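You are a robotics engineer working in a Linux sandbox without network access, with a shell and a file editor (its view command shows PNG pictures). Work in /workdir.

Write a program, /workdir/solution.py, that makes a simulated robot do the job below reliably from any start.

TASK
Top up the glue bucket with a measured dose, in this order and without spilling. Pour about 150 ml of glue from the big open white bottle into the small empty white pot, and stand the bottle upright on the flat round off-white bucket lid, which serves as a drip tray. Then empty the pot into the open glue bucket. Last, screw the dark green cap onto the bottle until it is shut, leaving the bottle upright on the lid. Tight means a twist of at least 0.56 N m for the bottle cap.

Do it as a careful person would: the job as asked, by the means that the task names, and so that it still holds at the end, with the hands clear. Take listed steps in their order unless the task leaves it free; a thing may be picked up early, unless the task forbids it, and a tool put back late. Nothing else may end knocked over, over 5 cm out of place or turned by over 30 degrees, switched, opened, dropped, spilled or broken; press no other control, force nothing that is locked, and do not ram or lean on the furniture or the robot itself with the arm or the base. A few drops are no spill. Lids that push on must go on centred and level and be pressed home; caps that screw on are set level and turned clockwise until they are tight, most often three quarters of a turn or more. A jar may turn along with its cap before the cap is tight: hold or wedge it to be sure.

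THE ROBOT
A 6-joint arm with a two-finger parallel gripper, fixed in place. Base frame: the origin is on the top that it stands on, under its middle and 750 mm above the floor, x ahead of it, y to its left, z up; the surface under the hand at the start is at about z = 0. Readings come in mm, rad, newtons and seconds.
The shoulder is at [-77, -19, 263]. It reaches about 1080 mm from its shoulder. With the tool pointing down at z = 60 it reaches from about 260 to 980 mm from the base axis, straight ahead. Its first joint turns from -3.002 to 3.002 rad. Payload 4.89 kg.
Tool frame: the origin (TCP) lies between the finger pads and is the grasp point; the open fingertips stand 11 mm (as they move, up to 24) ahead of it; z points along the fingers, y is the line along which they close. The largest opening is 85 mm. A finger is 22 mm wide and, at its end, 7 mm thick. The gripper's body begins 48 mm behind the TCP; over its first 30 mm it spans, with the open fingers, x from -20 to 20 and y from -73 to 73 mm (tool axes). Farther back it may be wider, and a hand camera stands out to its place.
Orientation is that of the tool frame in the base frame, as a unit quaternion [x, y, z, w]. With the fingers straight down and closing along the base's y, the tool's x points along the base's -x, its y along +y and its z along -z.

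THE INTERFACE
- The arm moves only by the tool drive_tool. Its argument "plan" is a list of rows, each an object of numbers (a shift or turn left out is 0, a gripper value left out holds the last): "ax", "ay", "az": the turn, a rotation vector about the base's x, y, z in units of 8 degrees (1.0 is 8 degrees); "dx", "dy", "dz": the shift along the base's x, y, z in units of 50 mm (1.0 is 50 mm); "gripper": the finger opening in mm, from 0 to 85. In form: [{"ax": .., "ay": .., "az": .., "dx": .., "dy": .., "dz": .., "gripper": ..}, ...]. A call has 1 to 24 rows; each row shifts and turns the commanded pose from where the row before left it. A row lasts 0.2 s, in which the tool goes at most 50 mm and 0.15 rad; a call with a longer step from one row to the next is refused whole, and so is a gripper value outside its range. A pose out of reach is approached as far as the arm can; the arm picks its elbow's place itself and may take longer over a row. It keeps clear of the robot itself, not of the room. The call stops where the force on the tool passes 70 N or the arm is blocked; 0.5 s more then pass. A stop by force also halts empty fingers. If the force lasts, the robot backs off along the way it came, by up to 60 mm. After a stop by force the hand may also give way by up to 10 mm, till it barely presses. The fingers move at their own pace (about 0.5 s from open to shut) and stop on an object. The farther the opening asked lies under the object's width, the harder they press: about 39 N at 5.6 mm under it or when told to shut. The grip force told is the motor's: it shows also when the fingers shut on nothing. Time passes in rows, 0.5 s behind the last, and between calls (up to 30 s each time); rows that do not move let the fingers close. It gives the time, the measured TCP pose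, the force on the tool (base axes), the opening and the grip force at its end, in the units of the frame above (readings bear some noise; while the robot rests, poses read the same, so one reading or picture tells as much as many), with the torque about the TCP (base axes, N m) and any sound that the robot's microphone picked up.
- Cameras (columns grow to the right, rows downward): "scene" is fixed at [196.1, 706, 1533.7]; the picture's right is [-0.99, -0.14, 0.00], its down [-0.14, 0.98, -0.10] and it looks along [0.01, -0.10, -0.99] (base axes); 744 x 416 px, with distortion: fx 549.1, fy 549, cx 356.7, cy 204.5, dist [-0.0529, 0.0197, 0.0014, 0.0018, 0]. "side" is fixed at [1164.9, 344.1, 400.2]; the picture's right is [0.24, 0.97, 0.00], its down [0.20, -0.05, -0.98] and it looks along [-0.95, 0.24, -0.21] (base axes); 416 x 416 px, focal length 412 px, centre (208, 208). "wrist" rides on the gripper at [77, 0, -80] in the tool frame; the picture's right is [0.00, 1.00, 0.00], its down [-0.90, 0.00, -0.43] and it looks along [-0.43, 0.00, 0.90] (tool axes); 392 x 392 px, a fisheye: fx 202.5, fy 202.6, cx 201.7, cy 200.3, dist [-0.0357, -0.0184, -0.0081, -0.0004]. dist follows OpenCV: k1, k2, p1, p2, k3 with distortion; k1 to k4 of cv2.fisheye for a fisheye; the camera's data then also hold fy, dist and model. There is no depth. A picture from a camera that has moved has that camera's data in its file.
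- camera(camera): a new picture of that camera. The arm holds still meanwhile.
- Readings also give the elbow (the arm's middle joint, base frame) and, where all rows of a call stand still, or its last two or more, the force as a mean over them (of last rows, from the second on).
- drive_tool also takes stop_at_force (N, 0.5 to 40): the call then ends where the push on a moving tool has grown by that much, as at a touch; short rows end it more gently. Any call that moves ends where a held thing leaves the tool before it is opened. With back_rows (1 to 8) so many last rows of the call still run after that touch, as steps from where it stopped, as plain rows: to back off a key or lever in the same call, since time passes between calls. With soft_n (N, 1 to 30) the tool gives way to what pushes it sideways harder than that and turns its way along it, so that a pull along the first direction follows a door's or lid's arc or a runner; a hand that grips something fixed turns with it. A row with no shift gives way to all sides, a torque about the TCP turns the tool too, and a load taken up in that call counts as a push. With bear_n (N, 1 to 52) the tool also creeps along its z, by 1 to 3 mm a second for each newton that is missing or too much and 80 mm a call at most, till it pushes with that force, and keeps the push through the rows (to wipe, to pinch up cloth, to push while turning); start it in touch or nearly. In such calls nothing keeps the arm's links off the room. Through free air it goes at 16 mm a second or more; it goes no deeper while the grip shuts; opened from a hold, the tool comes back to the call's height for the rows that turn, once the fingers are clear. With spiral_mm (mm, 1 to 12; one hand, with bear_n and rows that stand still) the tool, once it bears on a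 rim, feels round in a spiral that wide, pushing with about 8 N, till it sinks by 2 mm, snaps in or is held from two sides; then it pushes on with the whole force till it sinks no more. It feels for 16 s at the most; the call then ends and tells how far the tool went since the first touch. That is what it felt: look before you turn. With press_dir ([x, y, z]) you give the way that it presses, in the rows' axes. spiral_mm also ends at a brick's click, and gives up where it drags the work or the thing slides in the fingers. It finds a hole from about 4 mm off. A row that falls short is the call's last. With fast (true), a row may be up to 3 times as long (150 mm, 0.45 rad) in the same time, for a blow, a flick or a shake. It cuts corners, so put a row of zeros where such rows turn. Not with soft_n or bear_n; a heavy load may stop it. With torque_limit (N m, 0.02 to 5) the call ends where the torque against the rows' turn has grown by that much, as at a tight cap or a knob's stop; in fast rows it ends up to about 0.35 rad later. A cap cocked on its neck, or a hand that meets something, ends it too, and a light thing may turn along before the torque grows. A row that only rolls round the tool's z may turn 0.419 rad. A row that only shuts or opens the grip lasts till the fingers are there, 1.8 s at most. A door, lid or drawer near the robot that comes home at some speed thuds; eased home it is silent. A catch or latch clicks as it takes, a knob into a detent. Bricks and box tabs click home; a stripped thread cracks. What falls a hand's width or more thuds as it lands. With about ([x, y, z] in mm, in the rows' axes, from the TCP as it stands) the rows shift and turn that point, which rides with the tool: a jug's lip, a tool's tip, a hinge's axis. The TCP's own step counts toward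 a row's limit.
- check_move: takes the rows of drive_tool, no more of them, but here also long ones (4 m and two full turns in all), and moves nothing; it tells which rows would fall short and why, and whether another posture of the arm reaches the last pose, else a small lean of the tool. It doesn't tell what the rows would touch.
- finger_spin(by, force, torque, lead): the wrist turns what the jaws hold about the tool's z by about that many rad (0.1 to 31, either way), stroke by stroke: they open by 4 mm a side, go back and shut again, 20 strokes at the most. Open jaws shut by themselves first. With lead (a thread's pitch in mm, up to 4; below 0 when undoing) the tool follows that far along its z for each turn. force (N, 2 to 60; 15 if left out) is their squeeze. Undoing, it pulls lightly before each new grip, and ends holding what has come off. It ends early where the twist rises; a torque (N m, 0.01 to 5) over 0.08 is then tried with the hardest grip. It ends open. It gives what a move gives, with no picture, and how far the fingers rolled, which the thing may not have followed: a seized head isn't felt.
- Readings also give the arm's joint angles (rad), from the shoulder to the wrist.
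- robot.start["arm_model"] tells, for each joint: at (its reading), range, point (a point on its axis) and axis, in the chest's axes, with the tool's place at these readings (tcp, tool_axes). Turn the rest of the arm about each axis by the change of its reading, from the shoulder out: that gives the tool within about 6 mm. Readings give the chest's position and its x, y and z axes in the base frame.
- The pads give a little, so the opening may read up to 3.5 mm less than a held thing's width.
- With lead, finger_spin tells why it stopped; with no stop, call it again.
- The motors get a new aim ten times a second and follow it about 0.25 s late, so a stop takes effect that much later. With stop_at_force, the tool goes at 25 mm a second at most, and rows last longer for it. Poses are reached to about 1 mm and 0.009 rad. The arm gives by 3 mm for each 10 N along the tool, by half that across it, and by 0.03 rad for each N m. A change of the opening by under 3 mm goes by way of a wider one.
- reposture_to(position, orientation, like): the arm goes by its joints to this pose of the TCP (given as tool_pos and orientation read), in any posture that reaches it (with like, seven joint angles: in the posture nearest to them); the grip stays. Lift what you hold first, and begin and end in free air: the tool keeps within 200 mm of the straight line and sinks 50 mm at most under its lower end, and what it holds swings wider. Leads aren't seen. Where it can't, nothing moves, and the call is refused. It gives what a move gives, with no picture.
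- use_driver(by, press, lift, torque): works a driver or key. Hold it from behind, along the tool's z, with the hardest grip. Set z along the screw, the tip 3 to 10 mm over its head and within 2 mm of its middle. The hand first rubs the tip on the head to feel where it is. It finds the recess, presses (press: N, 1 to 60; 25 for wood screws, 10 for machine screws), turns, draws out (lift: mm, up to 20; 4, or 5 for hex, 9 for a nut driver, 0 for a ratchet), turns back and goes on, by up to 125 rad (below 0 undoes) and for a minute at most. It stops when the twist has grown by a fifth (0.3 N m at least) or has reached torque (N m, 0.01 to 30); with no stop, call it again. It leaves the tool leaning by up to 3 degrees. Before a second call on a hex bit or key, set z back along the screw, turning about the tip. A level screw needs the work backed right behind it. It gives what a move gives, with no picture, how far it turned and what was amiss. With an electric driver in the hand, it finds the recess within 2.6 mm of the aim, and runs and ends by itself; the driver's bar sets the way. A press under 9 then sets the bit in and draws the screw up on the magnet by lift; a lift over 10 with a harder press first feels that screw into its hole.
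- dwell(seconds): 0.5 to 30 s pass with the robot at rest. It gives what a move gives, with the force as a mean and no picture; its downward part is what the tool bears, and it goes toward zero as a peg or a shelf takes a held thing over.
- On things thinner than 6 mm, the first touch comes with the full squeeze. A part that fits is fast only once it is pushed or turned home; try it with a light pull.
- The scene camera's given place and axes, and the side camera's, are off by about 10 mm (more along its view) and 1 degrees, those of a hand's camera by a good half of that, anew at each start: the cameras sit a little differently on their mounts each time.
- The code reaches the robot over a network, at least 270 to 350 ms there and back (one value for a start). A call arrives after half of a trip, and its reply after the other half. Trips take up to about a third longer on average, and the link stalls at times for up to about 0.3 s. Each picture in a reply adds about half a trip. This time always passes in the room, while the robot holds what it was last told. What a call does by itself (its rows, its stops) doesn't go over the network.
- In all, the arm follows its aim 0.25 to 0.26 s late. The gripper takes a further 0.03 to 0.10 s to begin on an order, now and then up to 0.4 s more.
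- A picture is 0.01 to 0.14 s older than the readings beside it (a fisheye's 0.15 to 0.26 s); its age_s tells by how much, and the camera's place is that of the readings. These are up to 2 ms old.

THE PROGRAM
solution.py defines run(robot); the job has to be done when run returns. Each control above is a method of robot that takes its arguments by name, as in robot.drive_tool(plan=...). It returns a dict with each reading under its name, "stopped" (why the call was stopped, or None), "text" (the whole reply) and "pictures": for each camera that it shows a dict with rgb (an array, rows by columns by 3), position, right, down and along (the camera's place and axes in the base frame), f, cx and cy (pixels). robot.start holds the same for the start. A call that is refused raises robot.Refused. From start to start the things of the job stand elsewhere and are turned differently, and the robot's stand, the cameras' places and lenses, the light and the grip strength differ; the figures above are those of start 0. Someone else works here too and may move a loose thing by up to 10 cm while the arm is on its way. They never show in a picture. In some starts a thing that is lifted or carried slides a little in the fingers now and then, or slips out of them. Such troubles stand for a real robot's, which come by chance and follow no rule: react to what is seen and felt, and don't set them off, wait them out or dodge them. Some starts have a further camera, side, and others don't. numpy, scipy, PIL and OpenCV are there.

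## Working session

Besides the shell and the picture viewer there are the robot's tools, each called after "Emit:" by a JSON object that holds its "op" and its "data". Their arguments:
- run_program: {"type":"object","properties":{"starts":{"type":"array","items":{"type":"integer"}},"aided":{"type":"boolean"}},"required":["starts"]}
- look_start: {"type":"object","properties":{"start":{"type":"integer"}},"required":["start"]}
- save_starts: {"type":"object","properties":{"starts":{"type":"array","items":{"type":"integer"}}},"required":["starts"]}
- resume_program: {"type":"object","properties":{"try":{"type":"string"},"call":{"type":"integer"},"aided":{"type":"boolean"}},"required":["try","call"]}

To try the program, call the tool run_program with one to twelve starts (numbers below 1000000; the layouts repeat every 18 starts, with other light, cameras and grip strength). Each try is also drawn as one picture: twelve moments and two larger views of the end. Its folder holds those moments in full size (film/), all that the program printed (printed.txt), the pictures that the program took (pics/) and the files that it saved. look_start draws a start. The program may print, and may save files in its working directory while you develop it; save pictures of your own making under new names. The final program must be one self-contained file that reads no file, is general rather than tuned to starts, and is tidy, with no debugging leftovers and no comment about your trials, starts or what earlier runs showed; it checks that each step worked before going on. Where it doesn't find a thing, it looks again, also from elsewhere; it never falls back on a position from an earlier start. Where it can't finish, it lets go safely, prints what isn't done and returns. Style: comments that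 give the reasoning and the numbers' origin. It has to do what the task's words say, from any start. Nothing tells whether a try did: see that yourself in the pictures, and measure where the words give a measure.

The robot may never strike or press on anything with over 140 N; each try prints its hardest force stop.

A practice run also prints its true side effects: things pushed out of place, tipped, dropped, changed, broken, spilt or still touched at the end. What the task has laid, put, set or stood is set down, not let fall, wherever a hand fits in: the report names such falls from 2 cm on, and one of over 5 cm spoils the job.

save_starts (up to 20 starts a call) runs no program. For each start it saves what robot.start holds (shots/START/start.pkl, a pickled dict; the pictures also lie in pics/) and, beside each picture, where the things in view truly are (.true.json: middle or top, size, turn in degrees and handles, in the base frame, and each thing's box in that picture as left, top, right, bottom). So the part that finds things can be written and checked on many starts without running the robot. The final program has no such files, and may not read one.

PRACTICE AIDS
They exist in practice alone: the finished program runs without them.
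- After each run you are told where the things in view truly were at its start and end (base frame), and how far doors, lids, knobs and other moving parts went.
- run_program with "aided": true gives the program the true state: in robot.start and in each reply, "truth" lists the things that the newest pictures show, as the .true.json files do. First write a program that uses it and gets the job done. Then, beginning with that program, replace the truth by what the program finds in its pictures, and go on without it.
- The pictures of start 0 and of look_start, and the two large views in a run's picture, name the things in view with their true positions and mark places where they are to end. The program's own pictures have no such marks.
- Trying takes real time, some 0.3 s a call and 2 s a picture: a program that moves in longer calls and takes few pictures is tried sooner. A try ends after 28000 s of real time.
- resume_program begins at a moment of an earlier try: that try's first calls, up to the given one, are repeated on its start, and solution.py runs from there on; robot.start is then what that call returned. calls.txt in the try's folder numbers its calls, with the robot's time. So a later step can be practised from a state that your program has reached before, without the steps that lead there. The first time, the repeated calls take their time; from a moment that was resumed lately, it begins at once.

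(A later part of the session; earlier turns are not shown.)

View /workdir/pics/scene_m0.png

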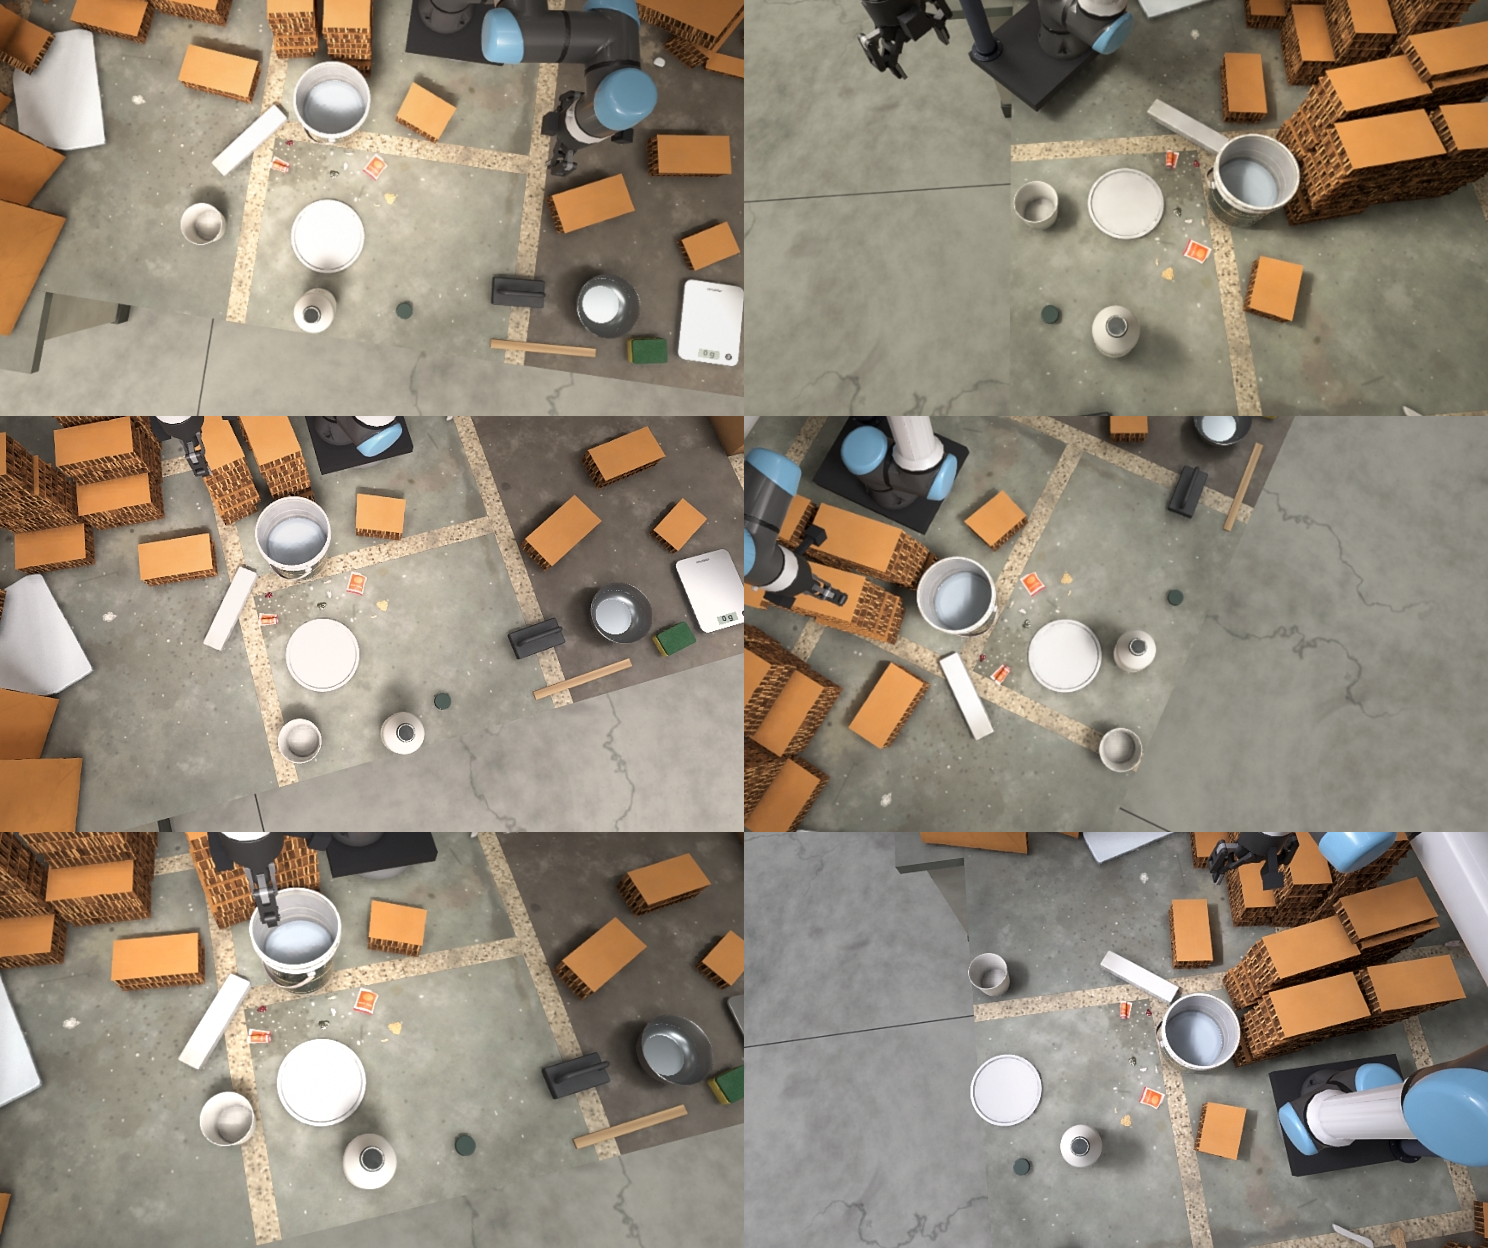

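View /workdir/pics/scene_m1.png

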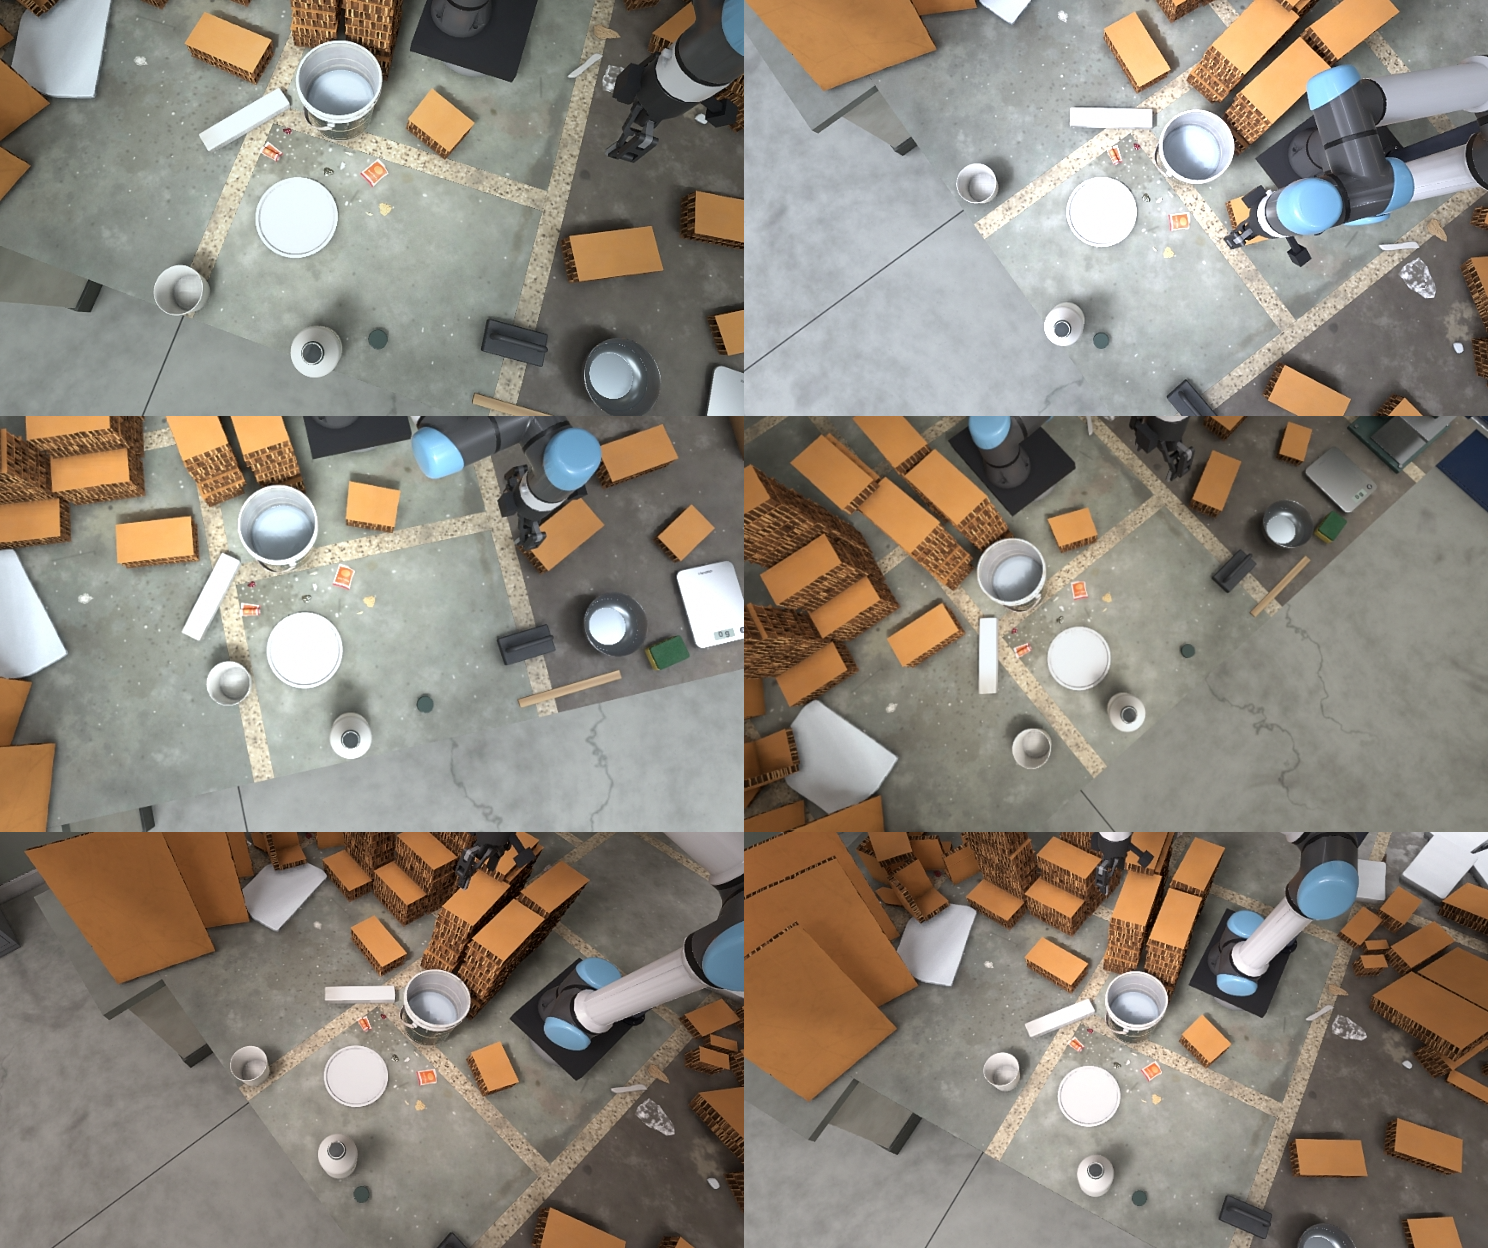

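View /workdir/pics/scene_m2.png

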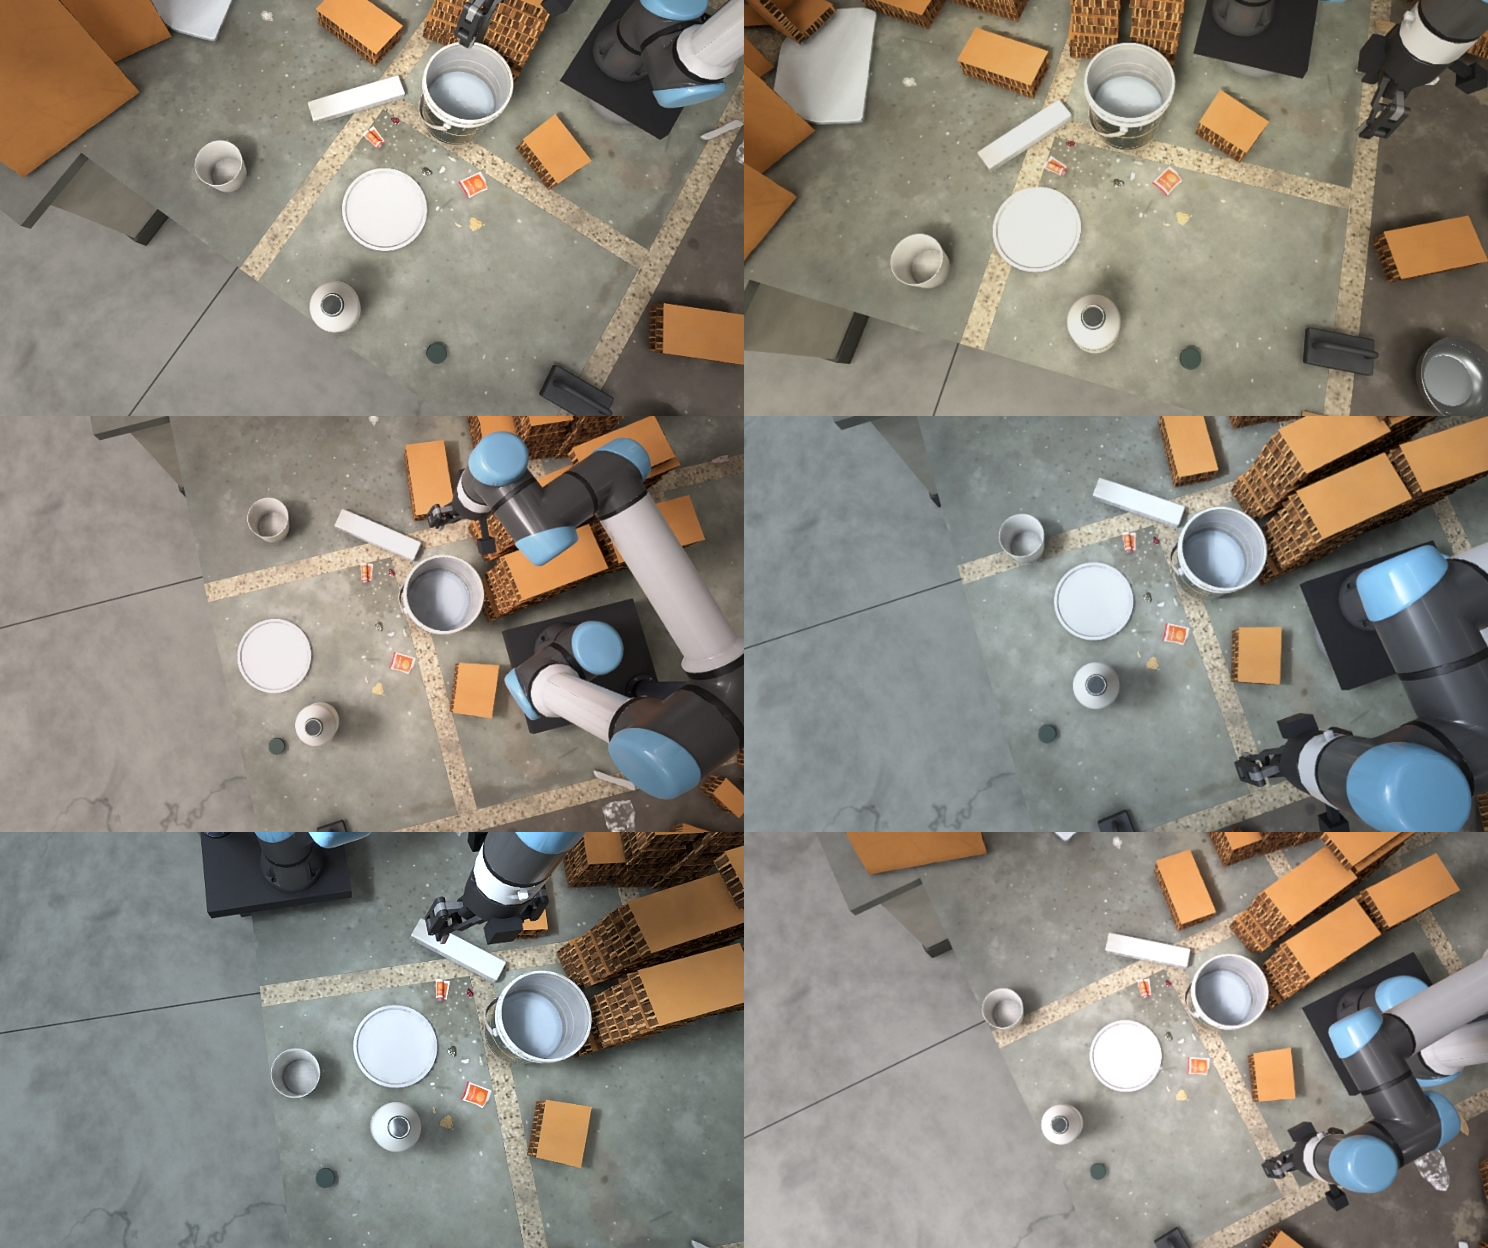

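View /workdir/pics/side_m0.png

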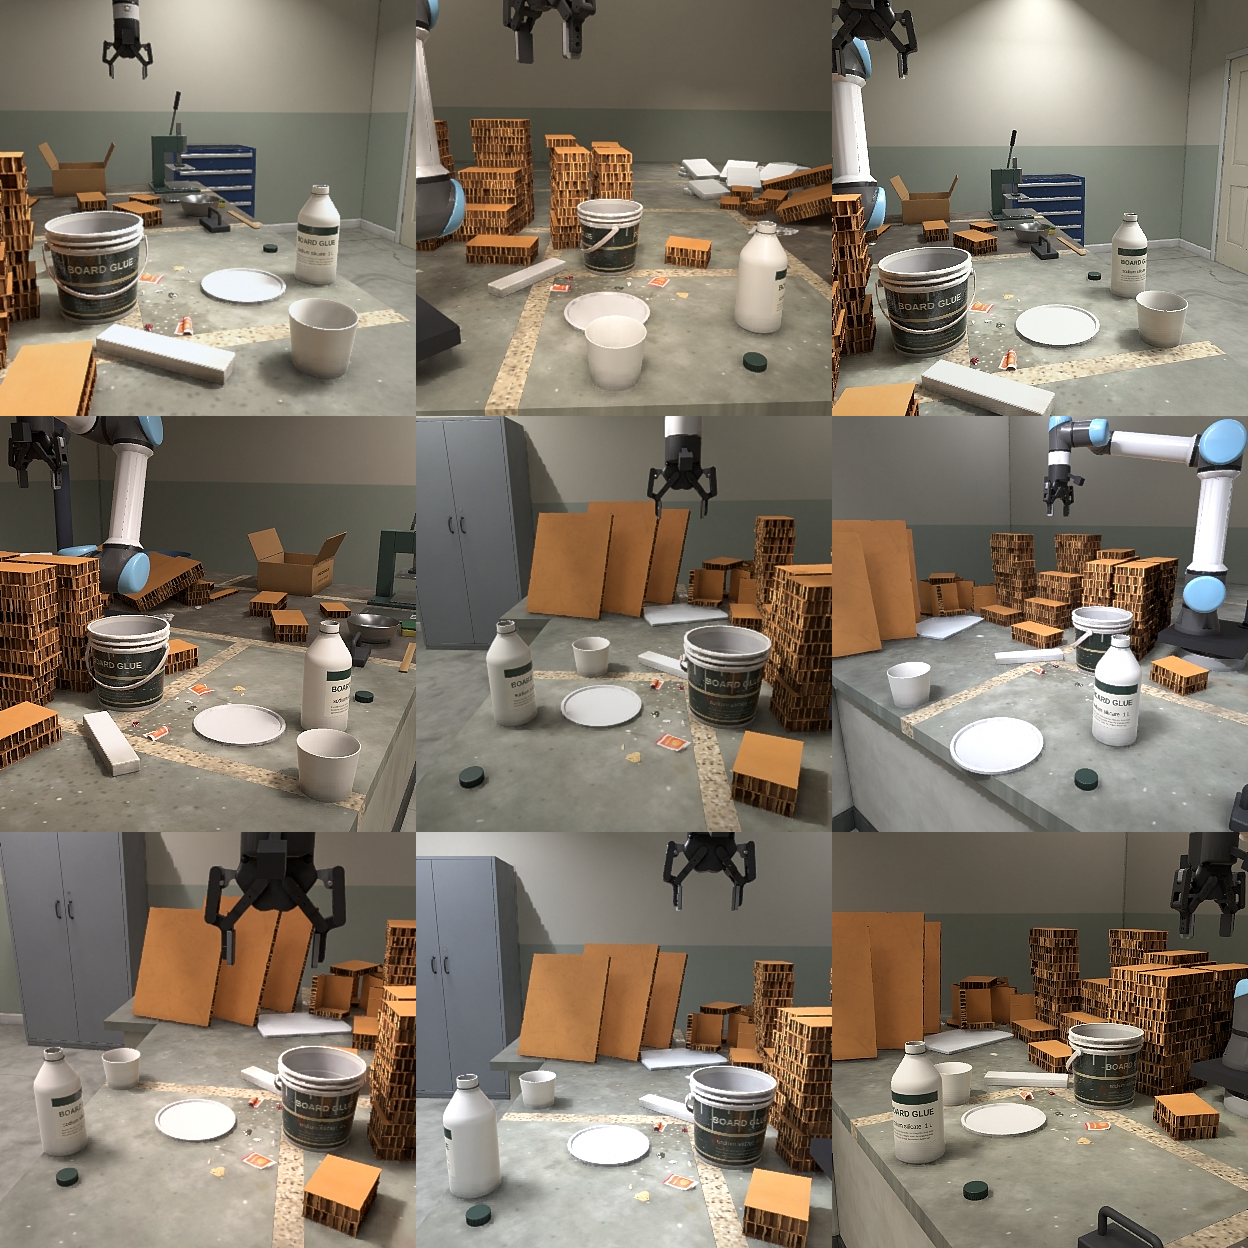

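```bash
cd /workdir; cat > zoom.py <<'E'
import json,sys
from PIL import Image
tiles=[]
for s in [3,5,7,8,14,15]:
    im=Image.open(f'shots/{s}/pics/000_side.png')
    for t in json.load(open(f'shots/{s}/pics/000_side.true.json'))['things']:
        if t['name']=='glue refill bottle':
            l,tp,r,b=t['box']; cx=(l+r)//2; cy=(tp+b)//2
            tiles.append(im.crop((cx-40,cy-80,cx+40,cy+80)).resize((320,640),Image.BICUBIC)); print(s,t['box'])
M=Image.new('RGB',(320*len(tiles),640))
for i,t in enumerate(tiles): M.paste(t,(320*i,0))
M.save('pics/z.png')
E
python3 zoom.py
```

```text
3 [301, 205, 352, 316]
5 [260, 219, 310, 331]
7 [27, 242, 85, 367]
8 [59, 209, 113, 332]
14 [268, 144, 310, 237]
15 [126, 220, 191, 364]
```

View /workdir/pics/z.png

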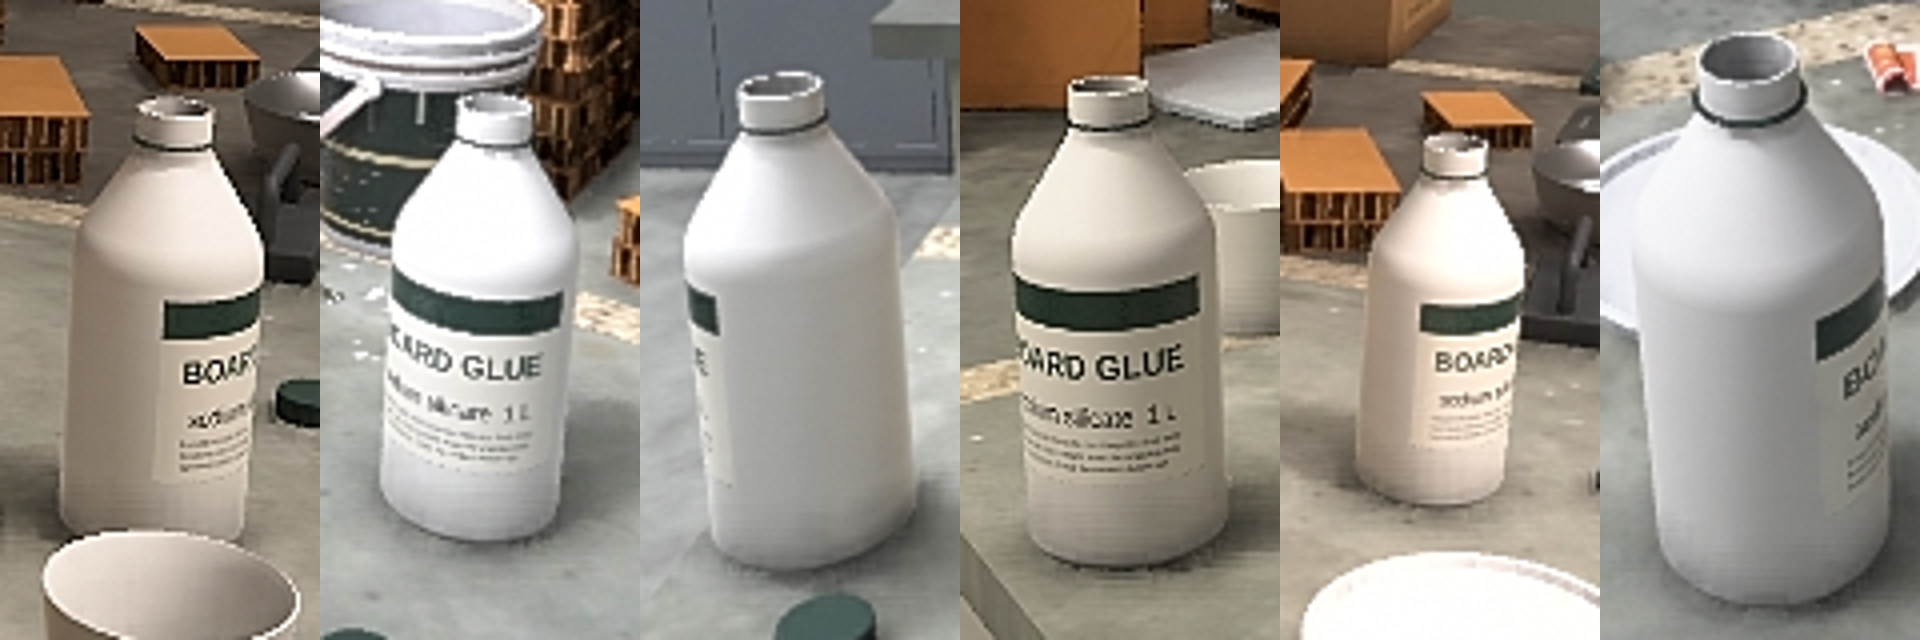

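```bash
mkdir -p /workdir/dev && cd /workdir/dev && cat > lib0.py <<'E'
import pickle, time
import numpy as np, cv2
from scipy.spatial.transform import Rotation as Rot

UP = np.array([0., 0., 1.])
def unit(v):
    v = np.asarray(v, float); return v / np.linalg.norm(v)
def rotv(v): return Rot.from_rotvec(np.asarray(v, float)).as_matrix()
def logr(R): return Rot.from_matrix(R).as_rotvec()
def frame(z, x):
    z = unit(z); x = unit(np.asarray(x, float) - z * np.dot(x, z))
    return np.column_stack([x, np.cross(z, x), z])
def heading(a): return np.array([np.cos(a), np.sin(a), 0.])

class Kin:
    def __init__(s, start):
        m = start['arm_model']; c = np.array(start['chest position'])
        s.idx = [i for i, r in enumerate(m['range']) if r[1] > r[0]]
        s.at = np.array(m['at'])[s.idx]; s.rng = np.array(m['range'])[s.idx]
        s.pt = np.array(m['point'])[s.idx] + c
        s.ax = np.array([unit(m['axis'][i]) for i in s.idx])
        s.tcp = np.array(m['tcp']) + c
        s.R0 = Rot.from_matrix(np.array(m['tool_axes']).T).as_matrix()
    def fk(s, q):
        R = np.eye(3); t = np.zeros(3); P = []; A = []
        for p, a, d in zip(s.pt, s.ax, q - s.at):
            P.append(R @ p + t); A.append(R @ a)
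            Q = cv2.Rodrigues(a * d)[0]
            t = R @ (p - Q @ p) + t; R = R @ Q
        return R @ s.tcp + t, R @ s.R0, np.array(P), np.array(A)
    def ik(s, p, R, q, n=60):
        q = np.array(q, float)
        for _ in range(n):
            p1, R1, P, A = s.fk(q)
            e = np.r_[(p - p1) / 300, cv2.Rodrigues(R @ R1.T)[0].ravel()]
            if np.abs(e).max() < 2e-4: return q
            J = np.vstack([np.cross(A, p1 - P).T / 300, A.T])
            d = J.T @ np.linalg.solve(J @ J.T + 1e-4 * np.eye(6), e)
            q += d * min(1, 0.4 / np.abs(d).max())
        return None

class Arm:
    def __init__(s, robot):
        s.r = robot; s.kin = Kin(robot.start); s.n = 0; s.log = []
        s.take(robot.start)
    def take(s, o):
        s.o = o
        if 'tool_pos' in o:
            s.p = np.array(o['tool_pos'], float); s.R = Rot.from_quat(o['orientation']).as_matrix()
            s.q = np.array(o['joint angles'])[s.kin.idx]
        return o
    def show(s, tag=''):
        o = s.o
        print(tag, 't', o.get('time'), 'p', o.get('tool_pos'), 'F', o.get('force'), 'T', o.get('ft_torque'), 'w', o.get('grip_width'), o.get('finger_force'), 'q', np.round(s.q, 2), 'stop', o.get('stopped'), list(o.get('pictures', {})))
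    def rows(s, dp, dr, n, grip=None):
        a = np.asarray(dr) / n / np.radians(8); d = np.asarray(dp) / n / 50
        r = dict(ax=a[0], ay=a[1], az=a[2], dx=d[0], dy=d[1], dz=d[2])
        r = {k: float(v) for k, v in r.items()}
        if grip is not None: r['gripper'] = float(grip)
        return [dict(r) for _ in range(n)]
    def drive(s, rows, **kw):
        for i in range(0, len(rows), 24):
            s.take(s.r.drive_tool(plan=rows[i:i + 24], **kw))
            if s.o['stopped']: print('STOP', s.o['stopped']); break
        return s.o
    def move(s, p=None, R=None, step=45., turn=0.14, grip=None, **kw):
        p = s.p if p is None else np.asarray(p, float); R = s.R if R is None else R
        dp = p - s.p; dr = logr(R @ s.R.T)
        n = int(max(1, np.ceil(np.linalg.norm(dp) / step), np.ceil(np.linalg.norm(dr) / turn)))
        return s.drive(s.rows(dp, dr, n, grip), **kw)
    def joints(s, q, **kw):
        """straight line in joint space, as rows"""
        q0 = s.q; n = 1
        while True:
            T = [s.kin.fk(q0 + (q - q0) * k / n)[:2] for k in range(n + 1)]
            st = [(b[0] - a[0], logr(b[1] @ a[1].T)) for a, b in zip(T, T[1:])]
            m = max(max(np.linalg.norm(d) / 48, np.linalg.norm(r) / 0.145) for d, r in st)
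            if m <= 1: break
            n = int(np.ceil(n * m))
        return s.drive([s.rows(d, r, 1)[0] for d, r in st], **kw)
    def grip(s, w):
        return s.drive([dict(gripper=float(w))])
    def pic(s, cam, name=None):
        o = s.r.camera(camera=cam)
        p = o['pictures'][cam]
        if name:
            pickle.dump(dict(p, tool_p=s.p, tool_R=s.R, truth=o.get('truth')), open(name + '.pkl', 'wb'))
        return p
    def dwell(s, t):
        return s.take(s.r.dwell(seconds=t))

def truth(o):
    t = o['truth']
    if isinstance(t, dict): t = t.get('things', t)
    return {x['name']: np.array(x['centre']) for x in t}

def rays(pic, uv):
    uv = np.asarray(uv, float).reshape(-1, 1, 2)
    K = np.array([[pic['f'], 0, pic['cx']], [0, pic.get('fy', pic['f']), pic['cy']], [0, 0, 1.]])
    if pic.get('model') == 'fisheye': n = cv2.fisheye.undistortPoints(uv, K, np.array(pic['dist'], float))
    else: n = cv2.undistortPoints(uv, K, np.array(pic.get('dist', np.zeros(5)), float))
    n = n.reshape(-1, 2)
    return n[:, :1] * pic['right'] + n[:, 1:] * pic['down'] + pic['along']
def on_plane(pic, uv, z):
    d = rays(pic, uv); c = np.array(pic['position'])
    return c + d * ((z - c[2]) / d[:, 2])[:, None]
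def project(pic, P):
    P = np.asarray(P, float).reshape(-1, 3) - pic['position']
    x, y, z = P @ pic['right'], P @ pic['down'], P @ pic['along']
    k = pic.get('dist', np.zeros(5))
    if pic.get('model') == 'fisheye':
        r = np.hypot(x, y) + 1e-9; t = np.arctan2(r, z); t2 = t * t
        g = t * (1 + t2 * (k[0] + t2 * (k[1] + t2 * (k[2] + t2 * k[3])))) / r
        x, y = x * g, y * g
    else:
        x, y = x / z, y / z; r2 = x * x + y * y
        g = 1 + r2 * (k[0] + r2 * (k[1] + r2 * k[4]))
        x, y = x * g + 2 * k[2] * x * y + k[3] * (r2 + 2 * x * x), y * g + k[2] * (r2 + 2 * y * y) + 2 * k[3] * x * y
    return np.column_stack([pic['f'] * x + pic['cx'], pic.get('fy', pic['f']) * y + pic['cy']])
E
cat > e1.py <<'E'
def run(robot):
    A = Arm(robot)
    print(robot.start.keys()); print(robot.start['truth'])
    T = truth(robot.start)
    b = T['glue refill bottle']; pot = T['glue pot']; lid = T['bucket lid']
    cap = on_plane(robot.start['pictures']['scene'], [[325, 1177 - 832]], 15)[0]; print('cap', cap)
    D = frame([0, 0, -1], [-1, 0, 0])
    t0 = time.time()
    A.move([b[0], b[1], 400], D); A.show('above'); print(A.o['text']); print(A.o.keys(), time.time() - t0)
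    A.pic('wrist', 'bottle400'); print(time.time() - t0)
    A.move([b[0], b[1], 275], D); A.show('above')
    A.pic('wrist', 'bottle275')
    A.move([b[0], b[1], 350], D)
    A.move([cap[0], cap[1], 350], D); A.show()
    A.move([cap[0], cap[1], 60], D); A.show()
    A.pic('wrist', 'cap60')
    A.move([cap[0], cap[1], 350], D)
    A.move([pot[0], pot[1], 350], D); A.show()
    A.move([pot[0], pot[1], 150], D); A.show()
    A.pic('wrist', 'pot150')
    A.move([pot[0], pot[1], 300], D); A.show()
    A.move([lid[0], lid[1], 300], D); A.show()
    A.pic('wrist', 'lid300')
    for t in (0.5, 0.5, 0.5, 2, 2, 2, 5, 5, 5):
        A.dwell(t); A.show('dwell %s' % t)
    print(A.o['text'])
E
cat lib0.py e1.py > ../solution.py
```

```text
(no output)
```

Emit:
{"op": "run_program", "data": {"starts": [16], "aided": true}}

```text
start 16: the program ran to its end; ended at 55 s after 24 calls; force stops 0; side effects: none; picture: runs/002_start16/film.png
truly, at the start (base frame, mm): glue refill bottle middle [707.0, 140.0, 119.0], turned 18.0 degrees; glue pot middle [559.0, -57.0, 45.0], turned 105.0 degrees; bucket lid middle [520.0, 180.0, 5.0], turned 0.0 degrees; glue bucket middle [531.0, 477.0, 95.0], turned 8.0 degrees
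truly, at the end (base frame, mm): glue refill bottle middle [707.0, 140.0, 119.0], turned 18.0 degrees; glue pot middle [559.0, -57.0, 45.0], turned 105.0 degrees; bucket lid middle [520.0, 180.0, 5.0], turned 0.0 degrees; glue bucket middle [531.0, 477.0, 95.0], turned 8.0 degrees; foil scrap middle [554.0, 315.0, 3.0], turned 0.0 degrees; paper scrap middle [582.0, 342.0, 2.0], turned 0.0 degrees; empty sachet middle [398.0, 318.0, 5.0], its own corners [[420.0, 299.0, 0.0], [428.0, 324.0, 1.0], [379.0, 342.0, 4.0], [369.0, 308.0, 0.0]], 76% lying open; bucket handle middle [478.0, 470.0, 94.0], turned to -135.0 degrees (shut -135.0, open 135.0); paper scrap middle [717.0, 269.0, 2.0], turned 0.0 degrees; empty sachet middle [666.0, 352.0, 4.0], its own corners [[630.0, 338.0, 0.0], [670.0, 313.0, 3.0], [694.0, 360.0, 1.0], [661.0, 391.0, 0.0]], 95% lying open; wrapper scrap middle [415.0, 386.0, 3.0], turned 0.0 degrees; foam strip middle [306.0, 374.0, 14.0]
truly, parts that move: bucket handle turns from -135 (shut) to 135 (open) degrees: -135 at the start, -135 to -135 on the way, -135 at the end
01 0.44 1.48 1.91 1.57 0.01] stop None []
 t 9.5 p [800.0, -14.3, 350.7] F [0.5, 0.2, -0.9] T [-0.01, 0.04, 0.0] w 84.8 0.1 q [-0.2   0.59  1.04  1.63  1.57 -0.2 ] stop None []
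 t 11.8 p [803.5, -13.6, 61.6] F [-0.5, 0.4, 0.4] T [-0.02, -0.03, -0.02] w 84.8 0.1 q [-0.2   0.86  1.37  2.22  1.57 -0.2 ] stop None []
 t 16.9 p [557.3, -55.9, 349.8] F [-0.1, -0.5, -0.1] T [0.0, 0.04, 0.0] w 84.8 0.0 q [-0.38  0.    1.82  1.82  1.57 -0.38] stop None []
 t 18.7 p [559.8, -55.4, 150.0] F [-0.9, -0.3, 0.3] T [-0.03, -0.04, -0.01] w 84.8 0.0 q [-0.38  0.26  2.1   2.37  1.57 -0.38] stop None []
 t 20.9 p [558.3, -58.4, 300.4] F [0.5, -0.3, -0.1] T [0.04, 0.01, -0.03] w 84.8 0.1 q [-0.39  0.04  1.91  1.95  1.57 -0.39] stop None []
 t 23.8 p [520.3, 180.5, 301.1] F [0.5, -0.9, -0.4] T [0.02, 0.02, 0.0] w 84.8 0.1 q [0.1  0.03 1.92 1.95 1.57 0.1 ] stop None []
dwell 0.5 t 25.7 p [520.3, 180.4, 301.1] F [-0.2, 0.1, 0.4] T [-0.02, -0.02, 0.01] w 84.8 0.1 q [0.1  0.03 1.92 1.95 1.57 0.1 ] stop None []
dwell 0.5 t 27.0 p [520.3, 180.4, 301.1] F [0.5, 0.1, -0.3] T [-0.01, -0.02, 0.01] w 84.8 0.1 q [0.1  0.03 1.92 1.95 1.57 0.1 ] stop None []
dwell 0.5 t 28.4 p [520.3, 180.4, 301.1] F [-0.2, -1.0, -0.2] T [-0.01, 0.01, -0.01] w 84.8 0.1 q [0.1  0.03 1.92 1.95 1.57 0.1 ] stop None []
dwell 2 t 31.2 p [520.3, 180.4, 301.1] F [-0.1, 0.0, 0.8] T [-0.05, 0.07, 0.0] w 84.8 0.1 q [0.1  0.03 1.92 1.95 1.57 0.1 ] stop None []
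dwell 2 t 34.1 p [520.3, 180.4, 301.1] F [0.1, -0.1, 1.4] T [0.01, 0.0, -0.03] w 84.8 0.1 q [0.1  0.03 1.92 1.95 1.57 0.1 ] stop None []
dwell 2 t 36.9 p [520.3, 180.4, 301.1] F [-0.6, -0.3, 0.3] T [0.01, 0.01, -0.03] w 84.8 0.0 q [0.1  0.03 1.92 1.95 1.57 0.1 ] stop None []
dwell 5 t 42.8 p [520.3, 180.4, 301.1] F [0.6, -1.2, 0.0] T [0.02, -0.05, 0.01] w 84.8 0.0 q [0.1  0.03 1.92 1.95 1.57 0.1 ] stop None []
dwell 5 t 48.7 p [520.3, 180.4, 301.1] F [-0.4, -0.1, 0.0] T [0.0, 0.02, 0.02] w 84.8 0.1 q [0.1  0.03 1.92 1.95 1.57 0.1 ] stop None []
dwell 5 t 54.5 p [520.3, 180.4, 301.1] F [0.4, -0.6, 0.9] T [0.01, -0.02, -0.01] w 84.8 0.1 q [0.1  0.03 1.92 1.95 1.57 0.1 ] stop None []
time: 54.5
tool_pos: [520.3, 180.4, 301.1]
orientation: [0.0, 1.0, 0.0, 0.0]
force: [0.4, -0.6, 0.9]
mean force: [-0.02, -0.03, 0.05]
ft_torque: [0.01, -0.02, -0.01]
grip_width: 84.8
finger_force: 0.1
joint angles: [0.099, 0.028, 0.0, 1.922, 1.95, 1.571, 0.099]
elbow: [71.8, 10.3, 686.1]
chest position: [-0.1, -0.0, 262.9]
chest axes: [[1.0, 0.0, 0.0], [0.0, 1.0, 0.0], [0.0, 0.0, 1.0]]
```

```bash
cd /workdir; ls -R runs/002_start16 | head -60; head -c 3500 runs/002_start16/printed.txt; cat runs/002_start16/calls.txt | cut -c1-200; cat > dev/mont.py <<'E'
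import sys
from PIL import Image
out=sys.argv[1]; sc=float(sys.argv[2]); cols=int(sys.argv[3])
ims=[Image.open(f).convert('RGB') for f in sys.argv[4:]]
ims=[i.resize((int(i.width*sc),int(i.height*sc)),Image.BICUBIC) for i in ims]
w=max(i.width for i in ims);h=max(i.height for i in ims)
M=Image.new('RGB',(w*cols,h*((len(ims)+cols-1)//cols)))
for k,i in enumerate(ims): M.paste(i,((k%cols)*w,(k//cols)*h))
M.save(out)
E
python3 dev/mont.py pics/z.png 1.6 3 $(ls runs/002_start16/pics/*wrist.png)
```

```text
runs/002_start16:
bottle275.pkl
bottle400.pkl
calls.txt
cap60.pkl
film
film.png
lid300.pkl
pics
pot150.pkl
printed.txt
solution.py

runs/002_start16/film:
00_0s.png
01_6s.png
02_12s.png
03_17s.png
04_24s.png
05_31s.png
06_31s.png
07_37s.png
08_43s.png
09_49s.png
10_55s.png
11_55s.png

runs/002_start16/pics:
000_scene.json
000_scene.png
000_side.json
000_side.png
000_wrist.json
000_wrist.png
002_wrist.json
002_wrist.png
005_wrist.json
005_wrist.png
010_wrist.json
010_wrist.png
015_wrist.json
015_wrist.png
019_wrist.json
019_wrist.png
dict_keys(['stopped', 'text', 'time', 'tool_pos', 'orientation', 'force', 'ft_torque', 'grip_width', 'finger_force', 'joint angles', 'elbow', 'chest position', 'chest axes', 'truth', 'pictures', 'arm_model'])
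[{'name': 'glue refill bottle', 'centre': [707.0, 140.0, 119.0], 'size': [100.0, 100.0, 238.0], 'yaw': 18.0, 'tilt': 0, 'foot_top_z': [0.0, 238.0]}, {'name': 'glue pot', 'centre': [559.0, -57.0, 45.0], 'size': [110.0, 107.0, 90.0], 'yaw': 105.0, 'tilt': 0, 'foot_top_z': [0.0, 90.0]}, {'name': 'bucket lid', 'centre': [520.0, 180.0, 5.0], 'size': [202.0, 202.0, 9.0], 'yaw': 0.0, 'tilt': 0, 'foot_top_z': [0.0, 9.0]}, {'name': 'glue bucket', 'centre': [531.0, 477.0, 95.0], 'size': [185.0, 182.0, 190.0], 'yaw': 8.0, 'tilt': 0, 'foot_top_z': [0.0, 190.0]}]
cap [802.00388313 -14.89108086  15.        ]
above t 2.9 p [707.1, 139.8, 399.6] F [0.6, 0.5, 0.5] T [-0.01, 0.01, 0.01] w 84.8 0.1 q [0.01 0.38 1.24 1.61 1.57 0.01] stop None []
time: 2.9
tool_pos: [707.1, 139.8, 399.6]
orientation: [0.0, 1.0, 0.0, 0.0]
force: [0.6, 0.5, 0.5]
ft_torque: [-0.01, 0.01, 0.01]
grip_width: 84.8
finger_force: 0.1
joint angles: [0.009, 0.377, 0.0, 1.236, 1.613, 1.571, 0.009]
elbow: [215.8, 9.0, 658.8]
joints allow a turn about the tool's z of: [2.967, -2.967]
chest position: [-0.1, -0.0, 262.9]
chest axes: [[1.0, 0.0, 0.0], [0.0, 1.0, 0.0], [0.0, 0.0, 1.0]]
dict_keys(['stopped', 'text', 'time', 'tool_pos', 'orientation', 'force', 'ft_torque', 'grip_width', 'finger_force', 'joint angles', 'elbow', "joints allow a turn about the tool's z of", 'chest position', 'chest axes', 'truth', 'pictures']) 1.6385443210601807
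3.0543386936187744
above t 5.7 p [706.8, 141.3, 274.8] F [-0.5, 0.8, 0.4] T [0.0, 0.0, -0.05] w 84.8 0.1 q [0.01 0.44 1.48 1.91 1.57 0.01] stop None []
 t 9.5 p [800.0, -14.3, 350.7] F [0.5, 0.2, -0.9] T [-0.01, 0.04, 0.0] w 84.8 0.1 q [-0.2   0.59  1.04  1.63  1.57 -0.2 ] stop None []
 t 11.8 p [803.5, -13.6, 61.6] F [-0.5, 0.4, 0.4] T [-0.02, -0.03, -0.02] w 84.8 0.1 q [-0.2   0.86  1.37  2.22  1.57 -0.2 ] stop None []
 t 16.9 p [557.3, -55.9, 349.8] F [-0.1, -0.5, -0.1] T [0.0, 0.04, 0.0] w 84.8 0.0 q [-0.38  0.    1.82  1.82  1.57 -0.38] stop None []
 t 18.7 p [559.8, -55.4, 150.0] F [-0.9, -0.3, 0.3] T [-0.03, -0.04, -0.01] w 84.8 0.0 q [-0.38  0.26  2.1   2.37  1.57 -0.38] stop None []
 t 20.9 p [558.3, -58.4, 300.4] F [0.5, -0.3, -0.1] T [0.04, 0.01, -0.03] w 84.8 0.1 q [-0.39  0.04  1.91  1.95  1.57 -0.39] stop None []
 t 23.8 p [520.3, 180.5, 301.1] F [0.5, -0.9, -0.4] T [0.02, 0.02, 0.0] w 84.8 0.1 q [0.1  0.03 1.92 1.95 1.57 0.1 ] stop None []
dwell 0.5 t 25.7 p [520.3, 180.4, 301.1] F [-0.2, 0.1, 0.4] T [-0.02, -0.02, 0.01] w 84.8 0.1 q [0.1  0.03 1.92 1.95 1.57 0.1 ] stop None []
dwell 0.5 t 27.0 p [520.3, 180.4, 301.1] F [0.5, 0.1, -0.3] T [-0.01, -0.02, 0.01] w 84.8 0.1 q [0.1  0.03 1.92 1.95 1.57 0.1 ] stop None []
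dwell 0.5 t 28.4 p [520.3, 180.4, 301.1] F [-0.2, -1.0, -0.2] T [-0.01, 0.01, -0.01] w 84.8 0.1 q [0.1  0.03 1.92 1.95 1.57 0.1 ] stop None []
dwell 2 t 31.2 p [520.3, 180.4, 301.1] F [-0.1, 0.0, 0.8] T [-0.05, 0.07, 0.0] w 84.8 0.1 q [0.1  0.03 1.92 1.95 1.57 0.1 ] stop None []
dwell 2 t 34.1 p [520.3, 180.4, 301.1] F [0.1, -0.1, 1.4] T [0.01, 0.0, -0.03] w 84.8 0.1 q [0.1  0.03 1.92 1.95 1.57 0.1 ] stop None []
dwell 2 t 36.9 p [520.3, 180.4, 301.1] F [-0.6, -0.3, 0.3] T [0.01, 0.01, -0.03] w 84.8 0.0 q [0.1  0.03 1.92 1.95 1.57 0.1 ] stop None []
dwell 5 t 42.8 p [520.3, 180.4, 301.1] F [0.6, -1.2, 0.0] T [0.02, -0.05, 01 2.9 s drive_tool
2 3.3 s camera
3 5.7 s drive_tool
4 6.0 s camera
5 7.5 s drive_tool
6 9.5 s drive_tool
7 11.8 s drive_tool
8 12.2 s camera
9 14.7 s drive_tool
10 16.9 s drive_tool
11 18.7 s drive_tool
12 19.1 s camera
13 20.9 s drive_tool
14 23.8 s drive_tool
15 24.1 s camera
16 25.7 s dwell
17 27.0 s dwell
18 28.4 s dwell
19 31.2 s dwell
20 34.1 s dwell
21 36.9 s dwell
22 42.8 s dwell
23 48.7 s dwell
24 54.5 s dwell
```

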